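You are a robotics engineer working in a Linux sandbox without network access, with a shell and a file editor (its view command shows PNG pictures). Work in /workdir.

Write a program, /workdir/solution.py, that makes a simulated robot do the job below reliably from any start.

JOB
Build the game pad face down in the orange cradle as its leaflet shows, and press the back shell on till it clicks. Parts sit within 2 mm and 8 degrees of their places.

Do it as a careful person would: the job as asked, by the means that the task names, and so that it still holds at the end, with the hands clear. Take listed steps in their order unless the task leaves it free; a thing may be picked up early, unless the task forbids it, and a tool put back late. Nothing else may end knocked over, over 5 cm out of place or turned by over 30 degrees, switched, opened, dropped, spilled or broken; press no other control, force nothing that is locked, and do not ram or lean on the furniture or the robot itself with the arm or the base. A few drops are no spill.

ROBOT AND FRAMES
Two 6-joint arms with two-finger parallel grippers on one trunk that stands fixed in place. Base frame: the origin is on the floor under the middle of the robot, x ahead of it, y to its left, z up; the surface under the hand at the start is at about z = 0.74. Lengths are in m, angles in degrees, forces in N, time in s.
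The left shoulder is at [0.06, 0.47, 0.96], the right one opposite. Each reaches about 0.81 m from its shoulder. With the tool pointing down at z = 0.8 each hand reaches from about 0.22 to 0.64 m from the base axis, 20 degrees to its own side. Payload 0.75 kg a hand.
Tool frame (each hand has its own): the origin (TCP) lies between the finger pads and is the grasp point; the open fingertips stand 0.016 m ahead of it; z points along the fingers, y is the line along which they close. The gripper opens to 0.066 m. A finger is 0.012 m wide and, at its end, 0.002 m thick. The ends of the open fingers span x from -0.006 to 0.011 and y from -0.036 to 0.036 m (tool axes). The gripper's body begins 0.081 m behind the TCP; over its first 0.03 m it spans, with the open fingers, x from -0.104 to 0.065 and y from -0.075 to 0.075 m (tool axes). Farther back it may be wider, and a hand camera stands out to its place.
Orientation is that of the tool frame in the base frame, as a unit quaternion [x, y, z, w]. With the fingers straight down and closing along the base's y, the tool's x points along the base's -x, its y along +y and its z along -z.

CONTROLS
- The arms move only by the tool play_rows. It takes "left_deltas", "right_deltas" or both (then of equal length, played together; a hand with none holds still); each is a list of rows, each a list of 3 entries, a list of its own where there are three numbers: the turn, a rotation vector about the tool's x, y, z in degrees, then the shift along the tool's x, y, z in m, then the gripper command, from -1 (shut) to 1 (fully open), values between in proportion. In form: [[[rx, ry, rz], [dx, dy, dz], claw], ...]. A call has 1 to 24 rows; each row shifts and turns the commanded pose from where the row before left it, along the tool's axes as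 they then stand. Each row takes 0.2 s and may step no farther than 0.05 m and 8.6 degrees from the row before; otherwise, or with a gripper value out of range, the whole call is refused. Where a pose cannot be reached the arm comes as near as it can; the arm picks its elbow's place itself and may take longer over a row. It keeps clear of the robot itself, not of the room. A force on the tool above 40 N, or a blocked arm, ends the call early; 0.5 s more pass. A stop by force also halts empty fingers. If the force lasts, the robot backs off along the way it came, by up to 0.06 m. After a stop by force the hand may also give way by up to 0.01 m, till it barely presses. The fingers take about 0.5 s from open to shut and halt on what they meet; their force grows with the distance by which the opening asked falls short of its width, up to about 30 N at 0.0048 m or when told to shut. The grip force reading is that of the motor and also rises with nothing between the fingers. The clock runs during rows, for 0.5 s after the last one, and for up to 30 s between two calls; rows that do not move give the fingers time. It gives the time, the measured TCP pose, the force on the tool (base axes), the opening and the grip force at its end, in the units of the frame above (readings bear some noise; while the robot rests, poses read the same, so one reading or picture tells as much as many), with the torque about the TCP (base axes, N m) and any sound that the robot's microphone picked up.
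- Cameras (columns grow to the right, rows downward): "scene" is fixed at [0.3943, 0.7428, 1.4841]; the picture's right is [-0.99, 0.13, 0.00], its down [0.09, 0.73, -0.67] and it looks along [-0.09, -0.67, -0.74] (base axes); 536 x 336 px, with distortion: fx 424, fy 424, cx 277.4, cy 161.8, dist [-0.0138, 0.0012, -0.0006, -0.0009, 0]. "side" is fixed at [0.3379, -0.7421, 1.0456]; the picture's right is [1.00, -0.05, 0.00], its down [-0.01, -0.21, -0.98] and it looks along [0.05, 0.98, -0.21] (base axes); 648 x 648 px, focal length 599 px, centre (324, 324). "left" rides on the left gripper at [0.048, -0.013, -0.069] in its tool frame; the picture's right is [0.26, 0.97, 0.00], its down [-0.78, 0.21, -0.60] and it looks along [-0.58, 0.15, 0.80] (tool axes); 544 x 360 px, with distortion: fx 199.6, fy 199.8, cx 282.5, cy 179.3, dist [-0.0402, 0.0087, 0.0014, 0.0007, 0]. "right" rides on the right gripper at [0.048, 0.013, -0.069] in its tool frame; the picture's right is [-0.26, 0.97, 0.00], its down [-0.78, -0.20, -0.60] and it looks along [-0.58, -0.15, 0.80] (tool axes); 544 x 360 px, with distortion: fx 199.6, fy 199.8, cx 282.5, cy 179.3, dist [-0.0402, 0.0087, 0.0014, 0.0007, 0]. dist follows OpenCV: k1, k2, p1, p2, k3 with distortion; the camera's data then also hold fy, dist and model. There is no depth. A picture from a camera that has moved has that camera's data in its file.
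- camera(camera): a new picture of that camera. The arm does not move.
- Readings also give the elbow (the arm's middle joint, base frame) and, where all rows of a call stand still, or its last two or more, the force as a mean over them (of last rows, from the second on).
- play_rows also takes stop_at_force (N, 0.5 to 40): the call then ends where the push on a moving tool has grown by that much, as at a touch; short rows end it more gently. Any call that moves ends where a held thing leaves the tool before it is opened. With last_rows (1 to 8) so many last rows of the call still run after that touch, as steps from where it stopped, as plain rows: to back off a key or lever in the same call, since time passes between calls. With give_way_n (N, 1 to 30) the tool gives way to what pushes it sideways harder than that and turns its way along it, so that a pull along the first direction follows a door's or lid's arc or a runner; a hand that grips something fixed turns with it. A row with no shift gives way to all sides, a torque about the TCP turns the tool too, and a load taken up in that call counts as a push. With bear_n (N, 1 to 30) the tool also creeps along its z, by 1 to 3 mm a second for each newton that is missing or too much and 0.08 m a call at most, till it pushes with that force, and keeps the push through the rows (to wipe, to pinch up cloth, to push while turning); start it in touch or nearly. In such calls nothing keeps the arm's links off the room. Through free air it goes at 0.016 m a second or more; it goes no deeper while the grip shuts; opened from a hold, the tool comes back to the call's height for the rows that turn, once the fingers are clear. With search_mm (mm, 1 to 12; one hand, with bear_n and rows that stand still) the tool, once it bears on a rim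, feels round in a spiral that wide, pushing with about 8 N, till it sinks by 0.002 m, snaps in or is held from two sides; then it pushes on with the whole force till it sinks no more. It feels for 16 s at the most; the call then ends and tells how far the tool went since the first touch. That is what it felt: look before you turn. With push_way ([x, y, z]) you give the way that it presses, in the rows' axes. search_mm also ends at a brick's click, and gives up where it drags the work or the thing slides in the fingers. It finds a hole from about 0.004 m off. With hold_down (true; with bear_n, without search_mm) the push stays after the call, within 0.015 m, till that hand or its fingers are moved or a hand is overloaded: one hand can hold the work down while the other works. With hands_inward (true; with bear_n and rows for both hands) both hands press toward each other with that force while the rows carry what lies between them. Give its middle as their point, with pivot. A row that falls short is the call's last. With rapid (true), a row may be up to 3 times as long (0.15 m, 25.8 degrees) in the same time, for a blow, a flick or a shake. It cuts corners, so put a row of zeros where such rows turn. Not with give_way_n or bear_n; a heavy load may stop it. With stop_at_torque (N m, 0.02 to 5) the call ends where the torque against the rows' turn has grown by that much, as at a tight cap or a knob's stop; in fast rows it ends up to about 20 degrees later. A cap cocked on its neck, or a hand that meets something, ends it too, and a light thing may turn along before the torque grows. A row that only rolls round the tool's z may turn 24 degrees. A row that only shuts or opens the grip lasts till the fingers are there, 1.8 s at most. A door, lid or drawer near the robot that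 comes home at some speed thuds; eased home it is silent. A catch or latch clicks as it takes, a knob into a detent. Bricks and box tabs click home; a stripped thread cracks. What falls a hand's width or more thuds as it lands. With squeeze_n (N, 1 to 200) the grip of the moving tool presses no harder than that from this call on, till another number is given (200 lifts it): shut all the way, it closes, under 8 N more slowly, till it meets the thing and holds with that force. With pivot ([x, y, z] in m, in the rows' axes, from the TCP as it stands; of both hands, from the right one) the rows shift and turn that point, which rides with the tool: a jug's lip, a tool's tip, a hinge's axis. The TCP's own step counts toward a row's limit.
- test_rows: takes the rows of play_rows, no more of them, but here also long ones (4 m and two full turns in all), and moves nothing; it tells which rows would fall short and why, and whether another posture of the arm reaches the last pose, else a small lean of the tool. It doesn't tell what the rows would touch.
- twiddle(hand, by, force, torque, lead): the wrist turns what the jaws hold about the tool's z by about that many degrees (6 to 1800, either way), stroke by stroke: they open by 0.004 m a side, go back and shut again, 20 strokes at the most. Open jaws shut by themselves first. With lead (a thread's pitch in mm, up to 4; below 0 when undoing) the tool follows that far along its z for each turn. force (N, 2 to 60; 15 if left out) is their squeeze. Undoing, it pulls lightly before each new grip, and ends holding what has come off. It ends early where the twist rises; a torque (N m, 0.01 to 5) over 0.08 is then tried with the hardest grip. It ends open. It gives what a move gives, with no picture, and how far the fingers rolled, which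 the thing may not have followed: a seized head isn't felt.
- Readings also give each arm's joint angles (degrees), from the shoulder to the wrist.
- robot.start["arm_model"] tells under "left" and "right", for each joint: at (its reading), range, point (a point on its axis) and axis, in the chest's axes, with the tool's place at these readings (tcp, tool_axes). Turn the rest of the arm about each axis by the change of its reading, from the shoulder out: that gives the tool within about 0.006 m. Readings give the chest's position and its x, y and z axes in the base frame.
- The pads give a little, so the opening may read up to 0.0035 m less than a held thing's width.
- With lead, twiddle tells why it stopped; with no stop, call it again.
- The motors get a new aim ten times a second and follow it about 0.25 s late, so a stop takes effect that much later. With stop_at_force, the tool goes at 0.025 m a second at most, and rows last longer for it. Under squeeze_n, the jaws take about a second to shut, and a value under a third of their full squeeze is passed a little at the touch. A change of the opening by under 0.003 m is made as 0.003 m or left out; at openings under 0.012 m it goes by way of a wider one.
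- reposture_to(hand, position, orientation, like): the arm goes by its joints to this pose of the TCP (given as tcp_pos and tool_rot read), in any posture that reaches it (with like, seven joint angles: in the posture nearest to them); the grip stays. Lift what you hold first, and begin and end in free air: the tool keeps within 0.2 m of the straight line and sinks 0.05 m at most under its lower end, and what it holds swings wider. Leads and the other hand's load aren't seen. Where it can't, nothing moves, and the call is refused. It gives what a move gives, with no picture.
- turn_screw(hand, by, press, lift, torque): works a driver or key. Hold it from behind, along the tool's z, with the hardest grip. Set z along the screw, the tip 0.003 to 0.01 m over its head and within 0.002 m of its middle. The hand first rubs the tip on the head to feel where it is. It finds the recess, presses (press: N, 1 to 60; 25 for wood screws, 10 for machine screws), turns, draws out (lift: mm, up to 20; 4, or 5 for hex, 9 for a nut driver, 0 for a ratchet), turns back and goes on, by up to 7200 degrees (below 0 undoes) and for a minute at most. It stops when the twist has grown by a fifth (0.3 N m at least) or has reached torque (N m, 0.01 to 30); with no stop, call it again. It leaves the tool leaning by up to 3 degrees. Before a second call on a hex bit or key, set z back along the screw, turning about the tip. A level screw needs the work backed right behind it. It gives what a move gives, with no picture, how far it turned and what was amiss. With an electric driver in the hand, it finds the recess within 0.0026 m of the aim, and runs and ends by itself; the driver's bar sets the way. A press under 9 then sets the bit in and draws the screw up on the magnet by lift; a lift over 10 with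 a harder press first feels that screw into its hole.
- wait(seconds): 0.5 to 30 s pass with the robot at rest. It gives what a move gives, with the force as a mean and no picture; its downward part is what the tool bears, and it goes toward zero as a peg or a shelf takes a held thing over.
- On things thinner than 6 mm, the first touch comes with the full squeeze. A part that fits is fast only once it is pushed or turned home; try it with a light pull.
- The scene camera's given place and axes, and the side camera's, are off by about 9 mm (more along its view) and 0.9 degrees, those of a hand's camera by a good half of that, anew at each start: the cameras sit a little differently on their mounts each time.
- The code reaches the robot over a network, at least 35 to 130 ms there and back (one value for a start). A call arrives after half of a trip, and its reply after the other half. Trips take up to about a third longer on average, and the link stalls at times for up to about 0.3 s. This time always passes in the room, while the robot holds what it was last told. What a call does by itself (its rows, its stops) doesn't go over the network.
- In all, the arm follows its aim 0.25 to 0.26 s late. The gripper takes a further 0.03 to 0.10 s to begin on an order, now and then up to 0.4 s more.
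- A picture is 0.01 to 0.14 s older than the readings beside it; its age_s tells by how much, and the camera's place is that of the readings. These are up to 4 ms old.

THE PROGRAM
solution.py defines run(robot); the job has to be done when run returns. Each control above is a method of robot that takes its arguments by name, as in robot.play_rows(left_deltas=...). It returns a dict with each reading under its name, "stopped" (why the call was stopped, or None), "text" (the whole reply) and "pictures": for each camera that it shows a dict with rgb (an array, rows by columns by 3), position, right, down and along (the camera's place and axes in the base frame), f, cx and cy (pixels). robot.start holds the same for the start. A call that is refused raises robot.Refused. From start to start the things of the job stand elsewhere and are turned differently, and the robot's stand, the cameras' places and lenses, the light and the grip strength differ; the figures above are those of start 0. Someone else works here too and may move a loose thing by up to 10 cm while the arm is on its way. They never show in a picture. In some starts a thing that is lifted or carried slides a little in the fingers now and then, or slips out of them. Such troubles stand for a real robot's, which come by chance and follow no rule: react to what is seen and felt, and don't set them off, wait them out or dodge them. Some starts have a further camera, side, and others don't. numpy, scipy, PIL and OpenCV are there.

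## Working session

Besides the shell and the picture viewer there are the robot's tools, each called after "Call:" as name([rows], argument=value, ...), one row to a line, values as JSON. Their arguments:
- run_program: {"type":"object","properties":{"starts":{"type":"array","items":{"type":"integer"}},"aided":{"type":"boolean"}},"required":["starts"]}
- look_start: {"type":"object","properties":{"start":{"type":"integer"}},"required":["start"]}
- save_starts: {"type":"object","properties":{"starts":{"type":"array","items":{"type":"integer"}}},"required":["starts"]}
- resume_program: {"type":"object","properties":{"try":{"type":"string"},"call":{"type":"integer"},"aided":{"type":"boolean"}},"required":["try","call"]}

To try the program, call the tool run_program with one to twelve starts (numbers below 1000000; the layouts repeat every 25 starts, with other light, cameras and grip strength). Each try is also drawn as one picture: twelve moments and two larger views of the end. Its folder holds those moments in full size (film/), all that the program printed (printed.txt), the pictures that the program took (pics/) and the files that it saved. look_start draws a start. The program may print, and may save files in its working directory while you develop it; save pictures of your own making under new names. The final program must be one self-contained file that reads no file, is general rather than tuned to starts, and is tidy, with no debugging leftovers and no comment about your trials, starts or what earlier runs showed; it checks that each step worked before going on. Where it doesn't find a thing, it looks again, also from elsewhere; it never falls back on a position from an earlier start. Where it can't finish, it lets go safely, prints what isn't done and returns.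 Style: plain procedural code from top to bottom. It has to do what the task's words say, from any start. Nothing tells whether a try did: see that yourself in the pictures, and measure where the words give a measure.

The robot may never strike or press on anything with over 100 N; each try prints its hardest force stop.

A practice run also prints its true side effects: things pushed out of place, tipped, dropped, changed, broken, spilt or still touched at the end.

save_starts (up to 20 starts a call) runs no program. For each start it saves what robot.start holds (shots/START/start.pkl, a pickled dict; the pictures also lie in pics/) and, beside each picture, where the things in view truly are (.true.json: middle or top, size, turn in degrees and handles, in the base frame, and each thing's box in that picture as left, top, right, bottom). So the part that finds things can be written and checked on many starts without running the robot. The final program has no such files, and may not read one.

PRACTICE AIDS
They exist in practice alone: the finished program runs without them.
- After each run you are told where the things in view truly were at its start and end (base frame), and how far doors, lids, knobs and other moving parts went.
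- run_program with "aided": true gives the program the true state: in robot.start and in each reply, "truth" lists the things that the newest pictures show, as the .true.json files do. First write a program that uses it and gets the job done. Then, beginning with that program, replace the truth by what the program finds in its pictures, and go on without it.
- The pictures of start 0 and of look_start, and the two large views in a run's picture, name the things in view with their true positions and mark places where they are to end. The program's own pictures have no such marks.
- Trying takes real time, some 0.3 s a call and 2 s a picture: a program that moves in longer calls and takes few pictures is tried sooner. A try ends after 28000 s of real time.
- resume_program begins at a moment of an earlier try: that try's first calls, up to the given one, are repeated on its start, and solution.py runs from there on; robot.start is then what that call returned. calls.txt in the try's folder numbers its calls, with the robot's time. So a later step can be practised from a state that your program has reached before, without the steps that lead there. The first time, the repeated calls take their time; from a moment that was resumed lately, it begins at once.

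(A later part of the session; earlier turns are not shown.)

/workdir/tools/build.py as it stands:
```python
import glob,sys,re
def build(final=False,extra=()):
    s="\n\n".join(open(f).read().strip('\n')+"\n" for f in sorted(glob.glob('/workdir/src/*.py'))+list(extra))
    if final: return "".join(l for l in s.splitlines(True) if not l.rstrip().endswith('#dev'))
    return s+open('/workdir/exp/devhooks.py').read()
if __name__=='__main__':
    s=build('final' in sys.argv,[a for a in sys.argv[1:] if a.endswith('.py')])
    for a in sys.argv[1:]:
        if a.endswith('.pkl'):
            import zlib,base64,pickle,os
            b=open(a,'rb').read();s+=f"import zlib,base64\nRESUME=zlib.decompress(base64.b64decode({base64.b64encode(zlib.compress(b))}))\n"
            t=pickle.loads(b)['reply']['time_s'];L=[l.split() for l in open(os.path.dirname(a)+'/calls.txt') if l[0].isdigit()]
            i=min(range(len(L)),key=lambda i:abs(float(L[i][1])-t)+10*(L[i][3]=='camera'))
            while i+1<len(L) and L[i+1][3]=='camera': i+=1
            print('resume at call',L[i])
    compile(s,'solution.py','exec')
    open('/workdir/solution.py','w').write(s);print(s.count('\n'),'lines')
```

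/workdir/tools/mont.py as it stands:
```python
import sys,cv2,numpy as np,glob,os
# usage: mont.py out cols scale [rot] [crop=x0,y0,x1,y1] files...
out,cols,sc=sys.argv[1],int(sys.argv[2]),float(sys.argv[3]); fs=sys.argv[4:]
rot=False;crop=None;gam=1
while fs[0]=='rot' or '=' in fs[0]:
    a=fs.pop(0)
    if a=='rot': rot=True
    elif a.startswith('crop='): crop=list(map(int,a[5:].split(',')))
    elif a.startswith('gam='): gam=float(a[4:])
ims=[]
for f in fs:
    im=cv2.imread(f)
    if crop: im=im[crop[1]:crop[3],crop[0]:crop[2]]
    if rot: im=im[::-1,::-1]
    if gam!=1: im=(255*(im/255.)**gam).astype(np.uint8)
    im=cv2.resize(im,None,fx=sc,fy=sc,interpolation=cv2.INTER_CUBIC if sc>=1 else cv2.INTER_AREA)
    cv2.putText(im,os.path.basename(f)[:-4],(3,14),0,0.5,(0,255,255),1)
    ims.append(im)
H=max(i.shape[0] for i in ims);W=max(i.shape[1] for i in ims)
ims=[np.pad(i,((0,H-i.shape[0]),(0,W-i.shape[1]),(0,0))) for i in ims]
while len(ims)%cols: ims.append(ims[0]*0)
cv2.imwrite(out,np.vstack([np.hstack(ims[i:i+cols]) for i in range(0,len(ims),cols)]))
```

```bash
cd /workdir/runs/048_start710/pics && python /workdir/tools/mont.py /tmp/m.png 5 1 crop=120,20,420,260 277_left.png 294_right.png 296_right.png 307_right.png 309_right.png 311_right.png 318_right.png 326_right.png 335_left.png 348_left.png 360_left.png 362_left.png 371_left.png 378_left.png 391_left.png 398_left.png 414_left.png 427_left.png 437_left.png 456_left.png
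```

```text
(no output)
```

View /tmp/m.png

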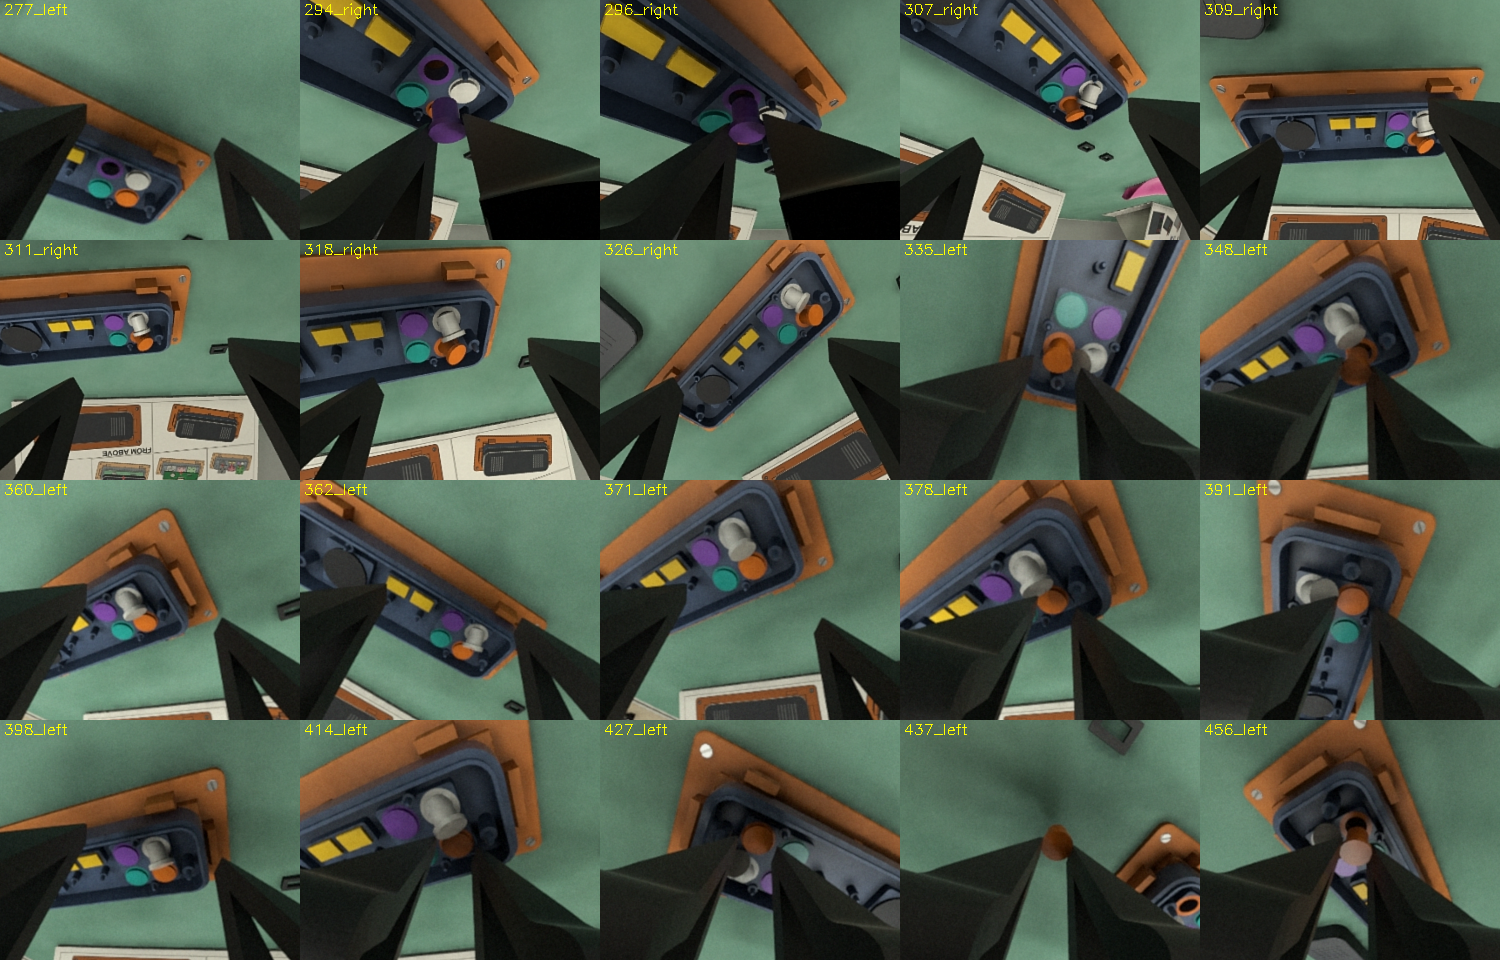

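```bash
cd /workdir && sed -n '/^259 /,/^269 /p' runs/048_start710/calls.txt | cut -c1-260; cat src/h_plan.py
```

```text
259 354.2 s camera
260 355.4 s play_rows
261 356.2 s play_rows
262 357.2 s play_rows
263 358.2 s play_rows
264 358.9 s play_rows
265 359.9 s play_rows
266 361.5 s play_rows
267 363.1 s play_rows
268 364.8 s play_rows
269 364.8 s camera

# ---------------------------------------------------------------- choosing a hand and a grasp

LEANS = (0, 10, -10, 19, -19, 27, -27, 34, -34, 40, -40, 46, -46)
TOPPLED_LEANS = LEANS + tuple(range(54, 307, 14))
WIDEST, TAKING_GAPE, LEAVING_GAPE = 0.066, 0.008, 0.0035
RELAY_COST = 3


def tip_height(pose, opening=0.0):
    """Height of the lowest corner of the fingertips."""
    return float(apply(pose, at_height(box(2 * FINGERTIP[0], opening, FINGERTIP[0]), FINGERTIP[2]))[:, 2].min())


def foot_of(part):
    return float(apply(where(part), part.mesh.start)[:, 2].min())


def is_toppled(part):
    return tilt_of(where(part)) > (30 if part.kind == "key" else 55)


def make_grasp(pose, width, cost, seating_cost=np.inf, gape=TAKING_GAPE):
    """The tool's pose in a part's frame, the width gripped, the costs, and how much wider the fingers open."""
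    return SimpleNamespace(pose=pose, width=width, cost=cost, seating_cost=seating_cost, gape=gape)


def biting(depth):
    """The tool pose whose fingertips have come from above and passed the origin by this much."""
    return DOWN @ shift(*depth * UP - FINGERTIP)


def usual_grasps(part):
    """Holds from above. For seating, those cost more that hide a key's stem or open against the shell's wall."""
    grasps = []
    for (x, y, z, turn, width), lean in product(part.grips, TOPPLED_LEANS if is_toppled(part) else LEANS):
        off_centre = (x / 35) ** 2 + ((y - part.grips[0][1]) / 12) ** 2 * (turn % 180 == 90)
        pose = shift(x * MM, y * MM, z * MM) @ rot("z", turn) @ rot("y", lean) @ biting(part.bite * MM)
        hidden_stem = (part.name == "direction key") * min(max(lean + 10, 0) / 7, 3)
        at_wall = 8 * (part.kind == "pad" and turn % 180 == 0)
        grasps.append(make_grasp(shift(0, 0, max(0, part.floor * MM - tip_height(pose))) @ pose, width * MM, off_centre,
                                 hidden_stem + at_wall + (wrap(lean) / (29 if part.kind == "key" else 34)) ** 4))
    return grasps


def toppled_grasps(key):
    """A toppled key may also be taken by its stem, by one arm of a cross-shaped stem, or by its two ends."""
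    grasps, stem = [], np.ptp(key.mesh.start[key.mesh.start[:, 2] == 0], axis=0)
    for lean in range(90, 271, 15):
        holds = [(0, 0, stem[1]), (0, 90, stem[0])][key.turns > 2:]
        holds += [(0.011 * np.sign(181 - lean), 0, 0.0083)] * (key.name == "direction key")
        grasps += [make_grasp(shift(x, 0, 0.004) @ rot("z", turn) @ rot("y", lean) @ biting(0.0035), width, 2)
                   for x, turn, width in holds]
    middle = shift(*key.size * UP / 2)
    return grasps + [make_grasp(middle @ way @ biting(0.0035), key.size[2], 2) for way in edgewise(key)]


def edgewise(key):
    return [rot("x", side) @ rot("y", lean) for side in (90, -90) for lean in range(0, 360 // key.turns, 15)]


def grasps_of(part):
    """Ways to hold a part. In a tight place a key is held less deep, off its middle, or by the rim of its flange."""
    grasps = usual_grasps(part)
    if part.kind != "key":
        return grasps
    if is_toppled(part):
        grasps += toppled_grasps(part)
    if part.upset:
        grasps += [make_grasp(grasp.pose @ shift(aside * MM, 0, -2 * MM), grasp.width, grasp.cost + 3 + abs(aside) / 2,
                              np.inf if aside else grasp.seating_cost, 0.004)
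                   for grasp in grasps for aside in (0, 3, -3)]
    for way in edgewise(part) * is_toppled(part):
        rim = way @ biting(0.0025 - np.max(part.mesh.start @ way[:3, 2]))
        grasps.append(make_grasp(shift(0, 0, part.size[2] - MM) @ rim, 2 * MM, 7, gape=0.005))
    return grasps


def obstacles(job, part):
    """Height maps: of what is known, of that with a slope round it, and of a heap on all but the bare mat."""
    stumps = cv2.morphologyEx(np.uint8(job.stumps), cv2.MORPH_OPEN, np.ones((3, 3), np.uint8))
    known = np.maximum(height_map(job, part), np.float32(TABLE_Z + STUMP_HEIGHT * stumps))
    unknown = ~job.bare & (widened(height_map(job), 5) < TABLE_Z + MM)
    depth = cv2.distanceTransform(np.uint8(unknown), cv2.DIST_L2, 3)
    sloped = np.max([widened(known, reach) - 1.2 * MM * (reach - 1) for reach in range(1, 6)], axis=0)
    heap = widened(TABLE_Z + np.minimum(2 * MM * depth, 0.2), 4)
    return widened(known - 2 * MM * (known < TABLE_Z + MM), 1), sloped, heap


def strain(arm, pose, points, maps):
    """How near a tool pose comes to the arm's limits and to obstacles; infinite if it can't be taken."""
    q = joints_for(arm.hand, pose)
    room = np.minimum(np.minimum(q, q - arm.errors[:6]) - JOINT_LOW, JOINT_HIGH - q + arm.errors[:6])
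    if room.min() < 0:
        return np.inf
    points = apply(pose, points)
    hard, near, heap = (-clearance(heights, points) - 2 * MM for heights in maps)
    stand = np.hypot(*np.maximum(points[:, ::2] - (STAND_FRONT, STAND_TOP), 0).T).min()
    if hard > 0.01 or stand < 0.004:
        return np.inf
    joints = np.maximum(0, 1 - room / (10, 10, 35, 50, 25, 15)) ** 2 @ (1, 1, 5, 1, 2, 1)
    things = (hard > 0) * (12 + 3 * hard / MM) + np.clip(near / 0.003 + 0.7, 0, 2.5) + np.clip(heap / 0.01, 0, 3)
    return float(joints + things + max(0, 5 - stand / 0.003) + (tilt_of(DOWN @ pose) / 40) ** 2)


def bad_luck(job, pose):
    """A cost for a tool pose that is like those at which a look or a grasp has failed."""
    return sum(3 * np.exp(-(angle_between(pose, failed) / 30) ** 2 - (norm((pose - failed)[:3, 3]) / 0.015) ** 2)
               for failed in job.failed)


def alike_turns(part):
    return [rot("z", turn) for turn in np.arange(part.turns) * 360 / part.turns]


def strains_at(job, part, pose, grasps, gape, maps):
    """Strain of each arm, with each grasp, at each of the part's equivalent turns."""
    turned, strains = pose @ np.array(alike_turns(part)), np.full((2, len(grasps), part.turns), np.inf)
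    for choice, grasp in enumerate(grasps):
        points, tools = hand_points(min(grasp.width + min(gape, grasp.gape), WIDEST)), turned @ grasp.pose
        for turn in np.flatnonzero(tools[:, 2, 2] < -0.3):
            strains[:, choice, turn] = [strain(arm, tools[turn], points, maps) for arm in job.arms]
            strains[:, choice, turn] += bad_luck(job, tools[turn])
    return strains


def base_of(job, part):
    return job.cradle if part is job.shell else job.shell


def footprint(job, part):
    """The cells of the map that come free when a part is lifted. Under pads and the board there may be rests."""
    own = (height_map(job) > TABLE_Z + MM) & (height_map(job, part) < TABLE_Z + MM)
    return grow(own, 2 * FREE_MARGIN + 2) & (part.kind in ("shell", "lid", "key")) & (part.parent is None)


def free_spots(job, part, yaws, margin=0.013):
    """Poses on the bare mat with room for a part and the fingers round it."""
    others = height_map(job, part) > TABLE_Z + MM
    free = (job.free | footprint(job, part)) & ~grow(others, FREE_MARGIN)
    room = (cv2.distanceTransform(np.uint8(free), cv2.DIST_L2, 3) + FREE_MARGIN) * MM
    spine = np.outer(np.linspace(-0.5, 0.5, 9), (abs(part.size[0] - part.size[1]), 0, 0))
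    spots = [shift(x, y, TABLE_Z) @ rot("z", yaw)
             for x, y, yaw in product(np.arange(0.24, 0.58, 0.012), np.arange(-0.3, 0.3, 0.012), yaws)]
    return [spot for spot in spots if room[cells(apply(spot, spine))].min() > part.size[1] / 2 + margin]


def relay_spots(job, part, seat, hands):
    """Some different poses on the mat, in easy reach of these hands, at which to take a new hold of a part."""
    extras = range(0, 360, 60) if is_toppled(part) else (0, 45, -45, 90) if part.turns <= 2 else (0,)
    start, chosen, yaws = middle_of(part), [], [yaw_of(seat) + extra for extra in extras]
    spots = is_toppled(part) and free_spots(job, part, yaws, 0.032) or free_spots(job, part, yaws)
    most = 72 if is_toppled(part) and part.kind == "pad" else 18
    for spot in sorted(spots, key=lambda spot: 0.1 * norm(spot[:2, 3] - start[:2])
                       + max(abs(norm(spot[:2, 3] - SHOULDER[hand][:2]) - 0.5) for hand in hands)):
        if len(chosen) < most and all(apart(spot, old) > 0.035 or angle_between(spot, old) > 1 for old in chosen):
            chosen.append(spot)
    return chosen


def best_relay(job, part, seat, grasps, maps, first, last):
    """The costs, for each hand and grasp, of going by way of the best spot on the mat, and the pose at that spot.
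    What can't be set upright at once goes halfway: a key on its side, a pad on its edge, from where it tips over.
    If there is no room even for that, it is moved upside down to where there is."""
    def costs_at(spot, turn, wanted):
        pose, costs = spot @ laid_down(part, turn), np.full(first.shape, np.inf)
        chosen = [grasp for grasp, keep in zip(grasps, wanted) if keep]
        costs[:, wanted] = strains_at(job, part, pose, chosen, TAKING_GAPE, maps).min(axis=2)
        return costs

    takes, seats = first.min(axis=0) < first.min() + 12, last.min(axis=0) < last.min() + 12
    spots = relay_spots(job, part, seat, [HANDS[costs.min(axis=1).argmin()] for costs in (first, last)])
    edges = [rot(axis, tilt) for axis in "xy" for tilt in (73, -73) if is_toppled(part) and part.kind == "pad"]
    slanted = np.array([abs(grasp.pose[2, 0]) > 0.6 and grasp.pose[2, 2] > 0 for grasp in grasps])
    tipping = np.min([first + np.inf] + [costs_at(*way, slanted) for way in product(spots, edges)], axis=0)
    righting = np.array([grasp.cost + (tilt_of(DOWN @ grasp.pose) / 40) ** 4 for grasp in grasps])
    delay, choices = RELAY_COST / (35 if foot_of(part) < TABLE_Z + 0.004 else 100), [(first + np.inf, None)]
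    for spot in spots:
        upright, ways = (costs_at(spot, np.eye(4), seats) + last).min() + RELAY_COST, [(np.eye(4), 0)]
        if edges:
            lying = (2 * costs_at(spot, rot("x", 180), slanted) + tipping).min()
            ways += [(edge, 0) for edge in edges] + [(rot("x", 180), lying + RELAY_COST)]
        elif is_toppled(part):
            lying = (costs_at(spot, rot("x", 80), righting < 2) + righting).min()
            ways += [(rot("x", tilt), lying + delay * tilt) for tilt in (100, 180)[:1 + (tilt_of(where(part)) > 130)]]
        choices += [(first + costs_at(spot, turn, takes) + further + upright, spot @ laid_down(part, turn))
                    for turn, further in ways]
    return min(choices, key=lambda choice: choice[0].min())


def make_plan(job, part):
    """The hand and grasp that take a part to its seat or, if no one grasp does that well, to a spot in between."""
    grasps, maps, start = grasps_of(part), obstacles(job, part), where(part)
    seat = where(base_of(job, part)) @ shift(0, 0, part.let_go * MM) @ part.seat
    taking = strains_at(job, part, start, grasps, TAKING_GAPE, maps)
    for hand, choice, turn in np.argwhere(taking < np.inf):
        arm, pose = job.arms[hand], start @ rot("z", turn * 360 / part.turns) @ grasps[choice].pose
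        taking[hand, choice, turn] += 0.3 * arm.parked + 0.5 * np.sqrt(angle_between(where(arm), pose) / 180)
    seating = strains_at(job, part, seat, grasps, LEAVING_GAPE, maps).min(axis=2)
    holding = np.array([grasp.cost for grasp in grasps])
    first, last = taking.min(axis=2) + holding, seating + [grasp.seating_cost for grasp in grasps]
    best, best_spot = first + last, None
    if best.min() > first.min() + (last + holding).min() + RELAY_COST + 0.5:
        costs, spot = best_relay(job, part, seat, grasps, maps, first, last + holding)
        if costs.min() < best.min():
            best, best_spot = costs, spot
    if best.min() == np.inf:
        return None
    hand, choice = np.unravel_index(best.argmin(), best.shape)
    grasp, turn = grasps[choice], alike_turns(part)[taking[hand, choice].argmin()]
    note("plan", part.name, HANDS[hand], f"w{grasp.width*1e3:.1f} g{grasp.gape*1e3:.0f} c{grasp.cost:.1f}", "lean", round(tilt_of(DOWN @ grasp.pose)), "tilt", round(tilt_of(start)), "cost", best.min(), "spot", None if best_spot is None else (best_spot[:2, 3], round(tilt_of(best_spot))), "q", joints_for(HANDS[hand], start @ turn @ grasp.pose).round())  #dev
    return SimpleNamespace(arm=job.arms[hand], grasp=turn @ grasp.pose, width=grasp.width, start=start,
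                           opening=grasp.width + grasp.gape, spot=best_spot, strain=seating[hand, choice])
```

```bash
cd /workdir && cat > exp/peek.py <<'E'
def run(robot):
    s = robot.start
    print({k: v for k, v in s.items() if k.startswith("right_") or k == "time_s"})
    r = robot.camera(camera="right")
    robot.camera(camera="scene")
    t = r["truth"]
    t = t["things"] if isinstance(t, dict) and "things" in t else t
    print([(x["name"], x.get("centre")) for x in t if "button" in x["name"] or "front" in x["name"]] if isinstance(t, list) else str(t)[:1500])
E
cp exp/peek.py solution.py
```

```text
(no output)
```

Call:
resume_program(try="runs/048_start710", call=265, aided=true)

```text
start 710: the program ran to its end; ended at 360 s after 2 calls; force stops 0; side effects: none; picture: runs/049_start710/film.png
truly, at the start (base frame, m): front shell middle [0.365, 0.12, 0.752], turned -84.0 degrees; direction key middle [0.503, 0.241, 0.747], turned 47.0 degrees; pad button middle [0.547, -0.167, 0.747], turned 11.0 degrees; pad button middle [0.473, 0.186, 0.747], turned 175.0 degrees; pad button middle [0.538, -0.095, 0.747], turned -76.0 degrees; pad button middle [0.499, -0.12, 0.747], turned -124.0 degrees; menu key middle [0.56, 0.156, 0.747], turned -169.0 degrees; menu key middle [0.403, 0.353, 0.747], turned 153.0 degrees; direction contact pad middle [0.336, 0.258, 0.742], turned -112.0 degrees; button contact pad middle [0.286, 0.165, 0.742], turned -85.0 degrees; menu contact pad middle [0.255, 0.057, 0.747], turned -93.0 degrees; pad circuit board middle [0.248, -0.063, 0.751], turned -88.0 degrees; back shell middle [0.358, -0.09, 0.748], turned 84.0 degrees; pink cloth middle [0.466, 0.483, 0.759], its own corners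 [[0.438, 0.444, 0.741], [0.393, 0.515, 0.76], [0.396, 0.457, 0.757], [0.597, 0.419, 0.757]], 23% lying open; clock oscillator middle [0.415, -0.275, 0.751], turned -90.0 degrees; program chip middle [0.47, -0.275, 0.749], turned -90.0 degrees
truly, at the end (base frame, m): front shell middle [0.463, 0.035, 0.763], turned -90.0 degrees; direction key middle [0.463, -0.01, 0.755], turned -90.0 degrees; pad button middle [0.473, 0.092, 0.763], turned 160.0 degrees; pad button middle [0.474, 0.07, 0.755], turned 76.0 degrees; pad button middle [0.455, 0.091, 0.763], turned -82.0 degrees; pad button middle [0.453, 0.07, 0.755], turned -59.0 degrees; menu key middle [0.452, 0.045, 0.755], turned -90.0 degrees; menu key middle [0.453, 0.026, 0.755], turned -90.0 degrees; direction contact pad middle [0.336, 0.258, 0.742], turned -112.0 degrees; button contact pad middle [0.286, 0.165, 0.742], turned -85.0 degrees; menu contact pad middle [0.255, 0.057, 0.747], turned -93.0 degrees; pad circuit board middle [0.248, -0.063, 0.751], turned -88.0 degrees; back shell middle [0.358, -0.09, 0.748], turned 84.0 degrees; leaflet middle [0.727, 0.084, 0.873], turned -100.0 degrees; pink cloth middle [0.466, 0.483, 0.759], its own corners [[0.438, 0.444, 0.741], [0.393, 0.515, 0.76], [0.396, 0.457, 0.757], [0.597, 0.419, 0.757]], 23% lying open; program chip middle [0.47, -0.275, 0.749], turned -90.0 degrees
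{'time_s': 359.9, 'right_tcp_pos': [0.4581, 0.0616, 0.7794], 'right_tool_rot': [-0.492, 0.839, 0.128, 0.195], 'right_contact_force': [-5.1, -7.0, 1.7], 'right_mean force': [-4.01, -5.73, 1.28], 'right_moment': [0.05, -0.07, 0.02], 'right_gripper_width': 0.0178, 'right_gripper_force': 0.0, 'right_joint angles': [51.6, 61.0, 0.0, 47.7, 7.6, 45.2, -13.4], 'right_elbow': [0.241, -0.242, 1.054]}
[('front shell', [0.463, 0.035, 0.763]), ('pad button', [0.473, 0.092, 0.763]), ('pad button', [0.474, 0.07, 0.755]), ('pad button', [0.455, 0.091, 0.763]), ('pad button', [0.453, 0.07, 0.755]), ('button contact pad', [0.286, 0.165, 0.742])]
```

Call:
resume_program(try="runs/048_start710", call=264, aided=true)

```text
start 710: the program ran to its end; ended at 359 s after 2 calls; force stops 0; side effects: pad purple is still touched; picture: runs/050_start710/film.png
truly, at the start (base frame, m): front shell middle [0.365, 0.12, 0.752], turned -84.0 degrees; direction key middle [0.503, 0.241, 0.747], turned 47.0 degrees; pad button middle [0.547, -0.167, 0.747], turned 11.0 degrees; pad button middle [0.473, 0.186, 0.747], turned 175.0 degrees; pad button middle [0.538, -0.095, 0.747], turned -76.0 degrees; pad button middle [0.499, -0.12, 0.747], turned -124.0 degrees; menu key middle [0.56, 0.156, 0.747], turned -169.0 degrees; menu key middle [0.403, 0.353, 0.747], turned 153.0 degrees; direction contact pad middle [0.336, 0.258, 0.742], turned -112.0 degrees; button contact pad middle [0.286, 0.165, 0.742], turned -85.0 degrees; menu contact pad middle [0.255, 0.057, 0.747], turned -93.0 degrees; pad circuit board middle [0.248, -0.063, 0.751], turned -88.0 degrees; back shell middle [0.358, -0.09, 0.748], turned 84.0 degrees; pink cloth middle [0.466, 0.483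, 0.759], its own corners [[0.438, 0.444, 0.741], [0.393, 0.515, 0.76], [0.396, 0.457, 0.757], [0.597, 0.419, 0.757]], 23% lying open; clock oscillator middle [0.415, -0.275, 0.751], turned -90.0 degrees; program chip middle [0.47, -0.275, 0.749], turned -90.0 degrees
truly, at the end (base frame, m): front shell middle [0.463, 0.036, 0.763], turned -90.0 degrees; direction key middle [0.464, -0.01, 0.755], turned -90.0 degrees; pad button middle [0.473, 0.091, 0.755], turned 131.0 degrees; pad button middle [0.473, 0.071, 0.755], turned 77.0 degrees; pad button middle [0.454, 0.09, 0.755], turned -50.0 degrees; pad button middle [0.453, 0.071, 0.761], turned -55.0 degrees; menu key middle [0.452, 0.045, 0.755], turned -90.0 degrees; menu key middle [0.452, 0.026, 0.755], turned -90.0 degrees; direction contact pad middle [0.336, 0.258, 0.742], turned -112.0 degrees; button contact pad middle [0.286, 0.165, 0.742], turned -85.0 degrees; menu contact pad middle [0.255, 0.057, 0.747], turned -93.0 degrees; pad circuit board middle [0.248, -0.063, 0.751], turned -88.0 degrees; back shell middle [0.358, -0.09, 0.748], turned 84.0 degrees; leaflet middle [0.727, 0.084, 0.873], turned -100.0 degrees; pink cloth middle [0.466, 0.483, 0.759], its own corners [[0.438, 0.444, 0.741], [0.393, 0.515, 0.76], [0.396, 0.457, 0.757], [0.597, 0.419, 0.757]], 23% lying open; program chip middle [0.47, -0.275, 0.749], turned -90.0 degrees
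{'time_s': 358.9, 'right_tcp_pos': [0.4566, 0.0623, 0.7803], 'right_tool_rot': [-0.492, 0.838, 0.129, 0.197], 'right_contact_force': [0.4, -3.1, 0.4], 'right_moment': [-0.11, 0.1, -0.01], 'right_gripper_width': 0.0139, 'right_gripper_force': 32.9, 'right_joint angles': [51.7, 60.6, 0.0, 48.4, 7.8, 44.6, -13.5], 'right_elbow': [0.24, -0.242, 1.055]}
[('front shell', [0.463, 0.035, 0.763]), ('pad button', [0.473, 0.091, 0.755]), ('pad button', [0.473, 0.071, 0.755]), ('pad button', [0.454, 0.09, 0.755]), ('pad button', [0.453, 0.071, 0.761]), ('button contact pad', [0.286, 0.165, 0.742])]
```

```bash
cd /workdir && python tools/build.py final && cmp solution.py exp/final049.py && rm -rf exp/src049 && cp -r src exp/src049
```

```text
2120 lines
```

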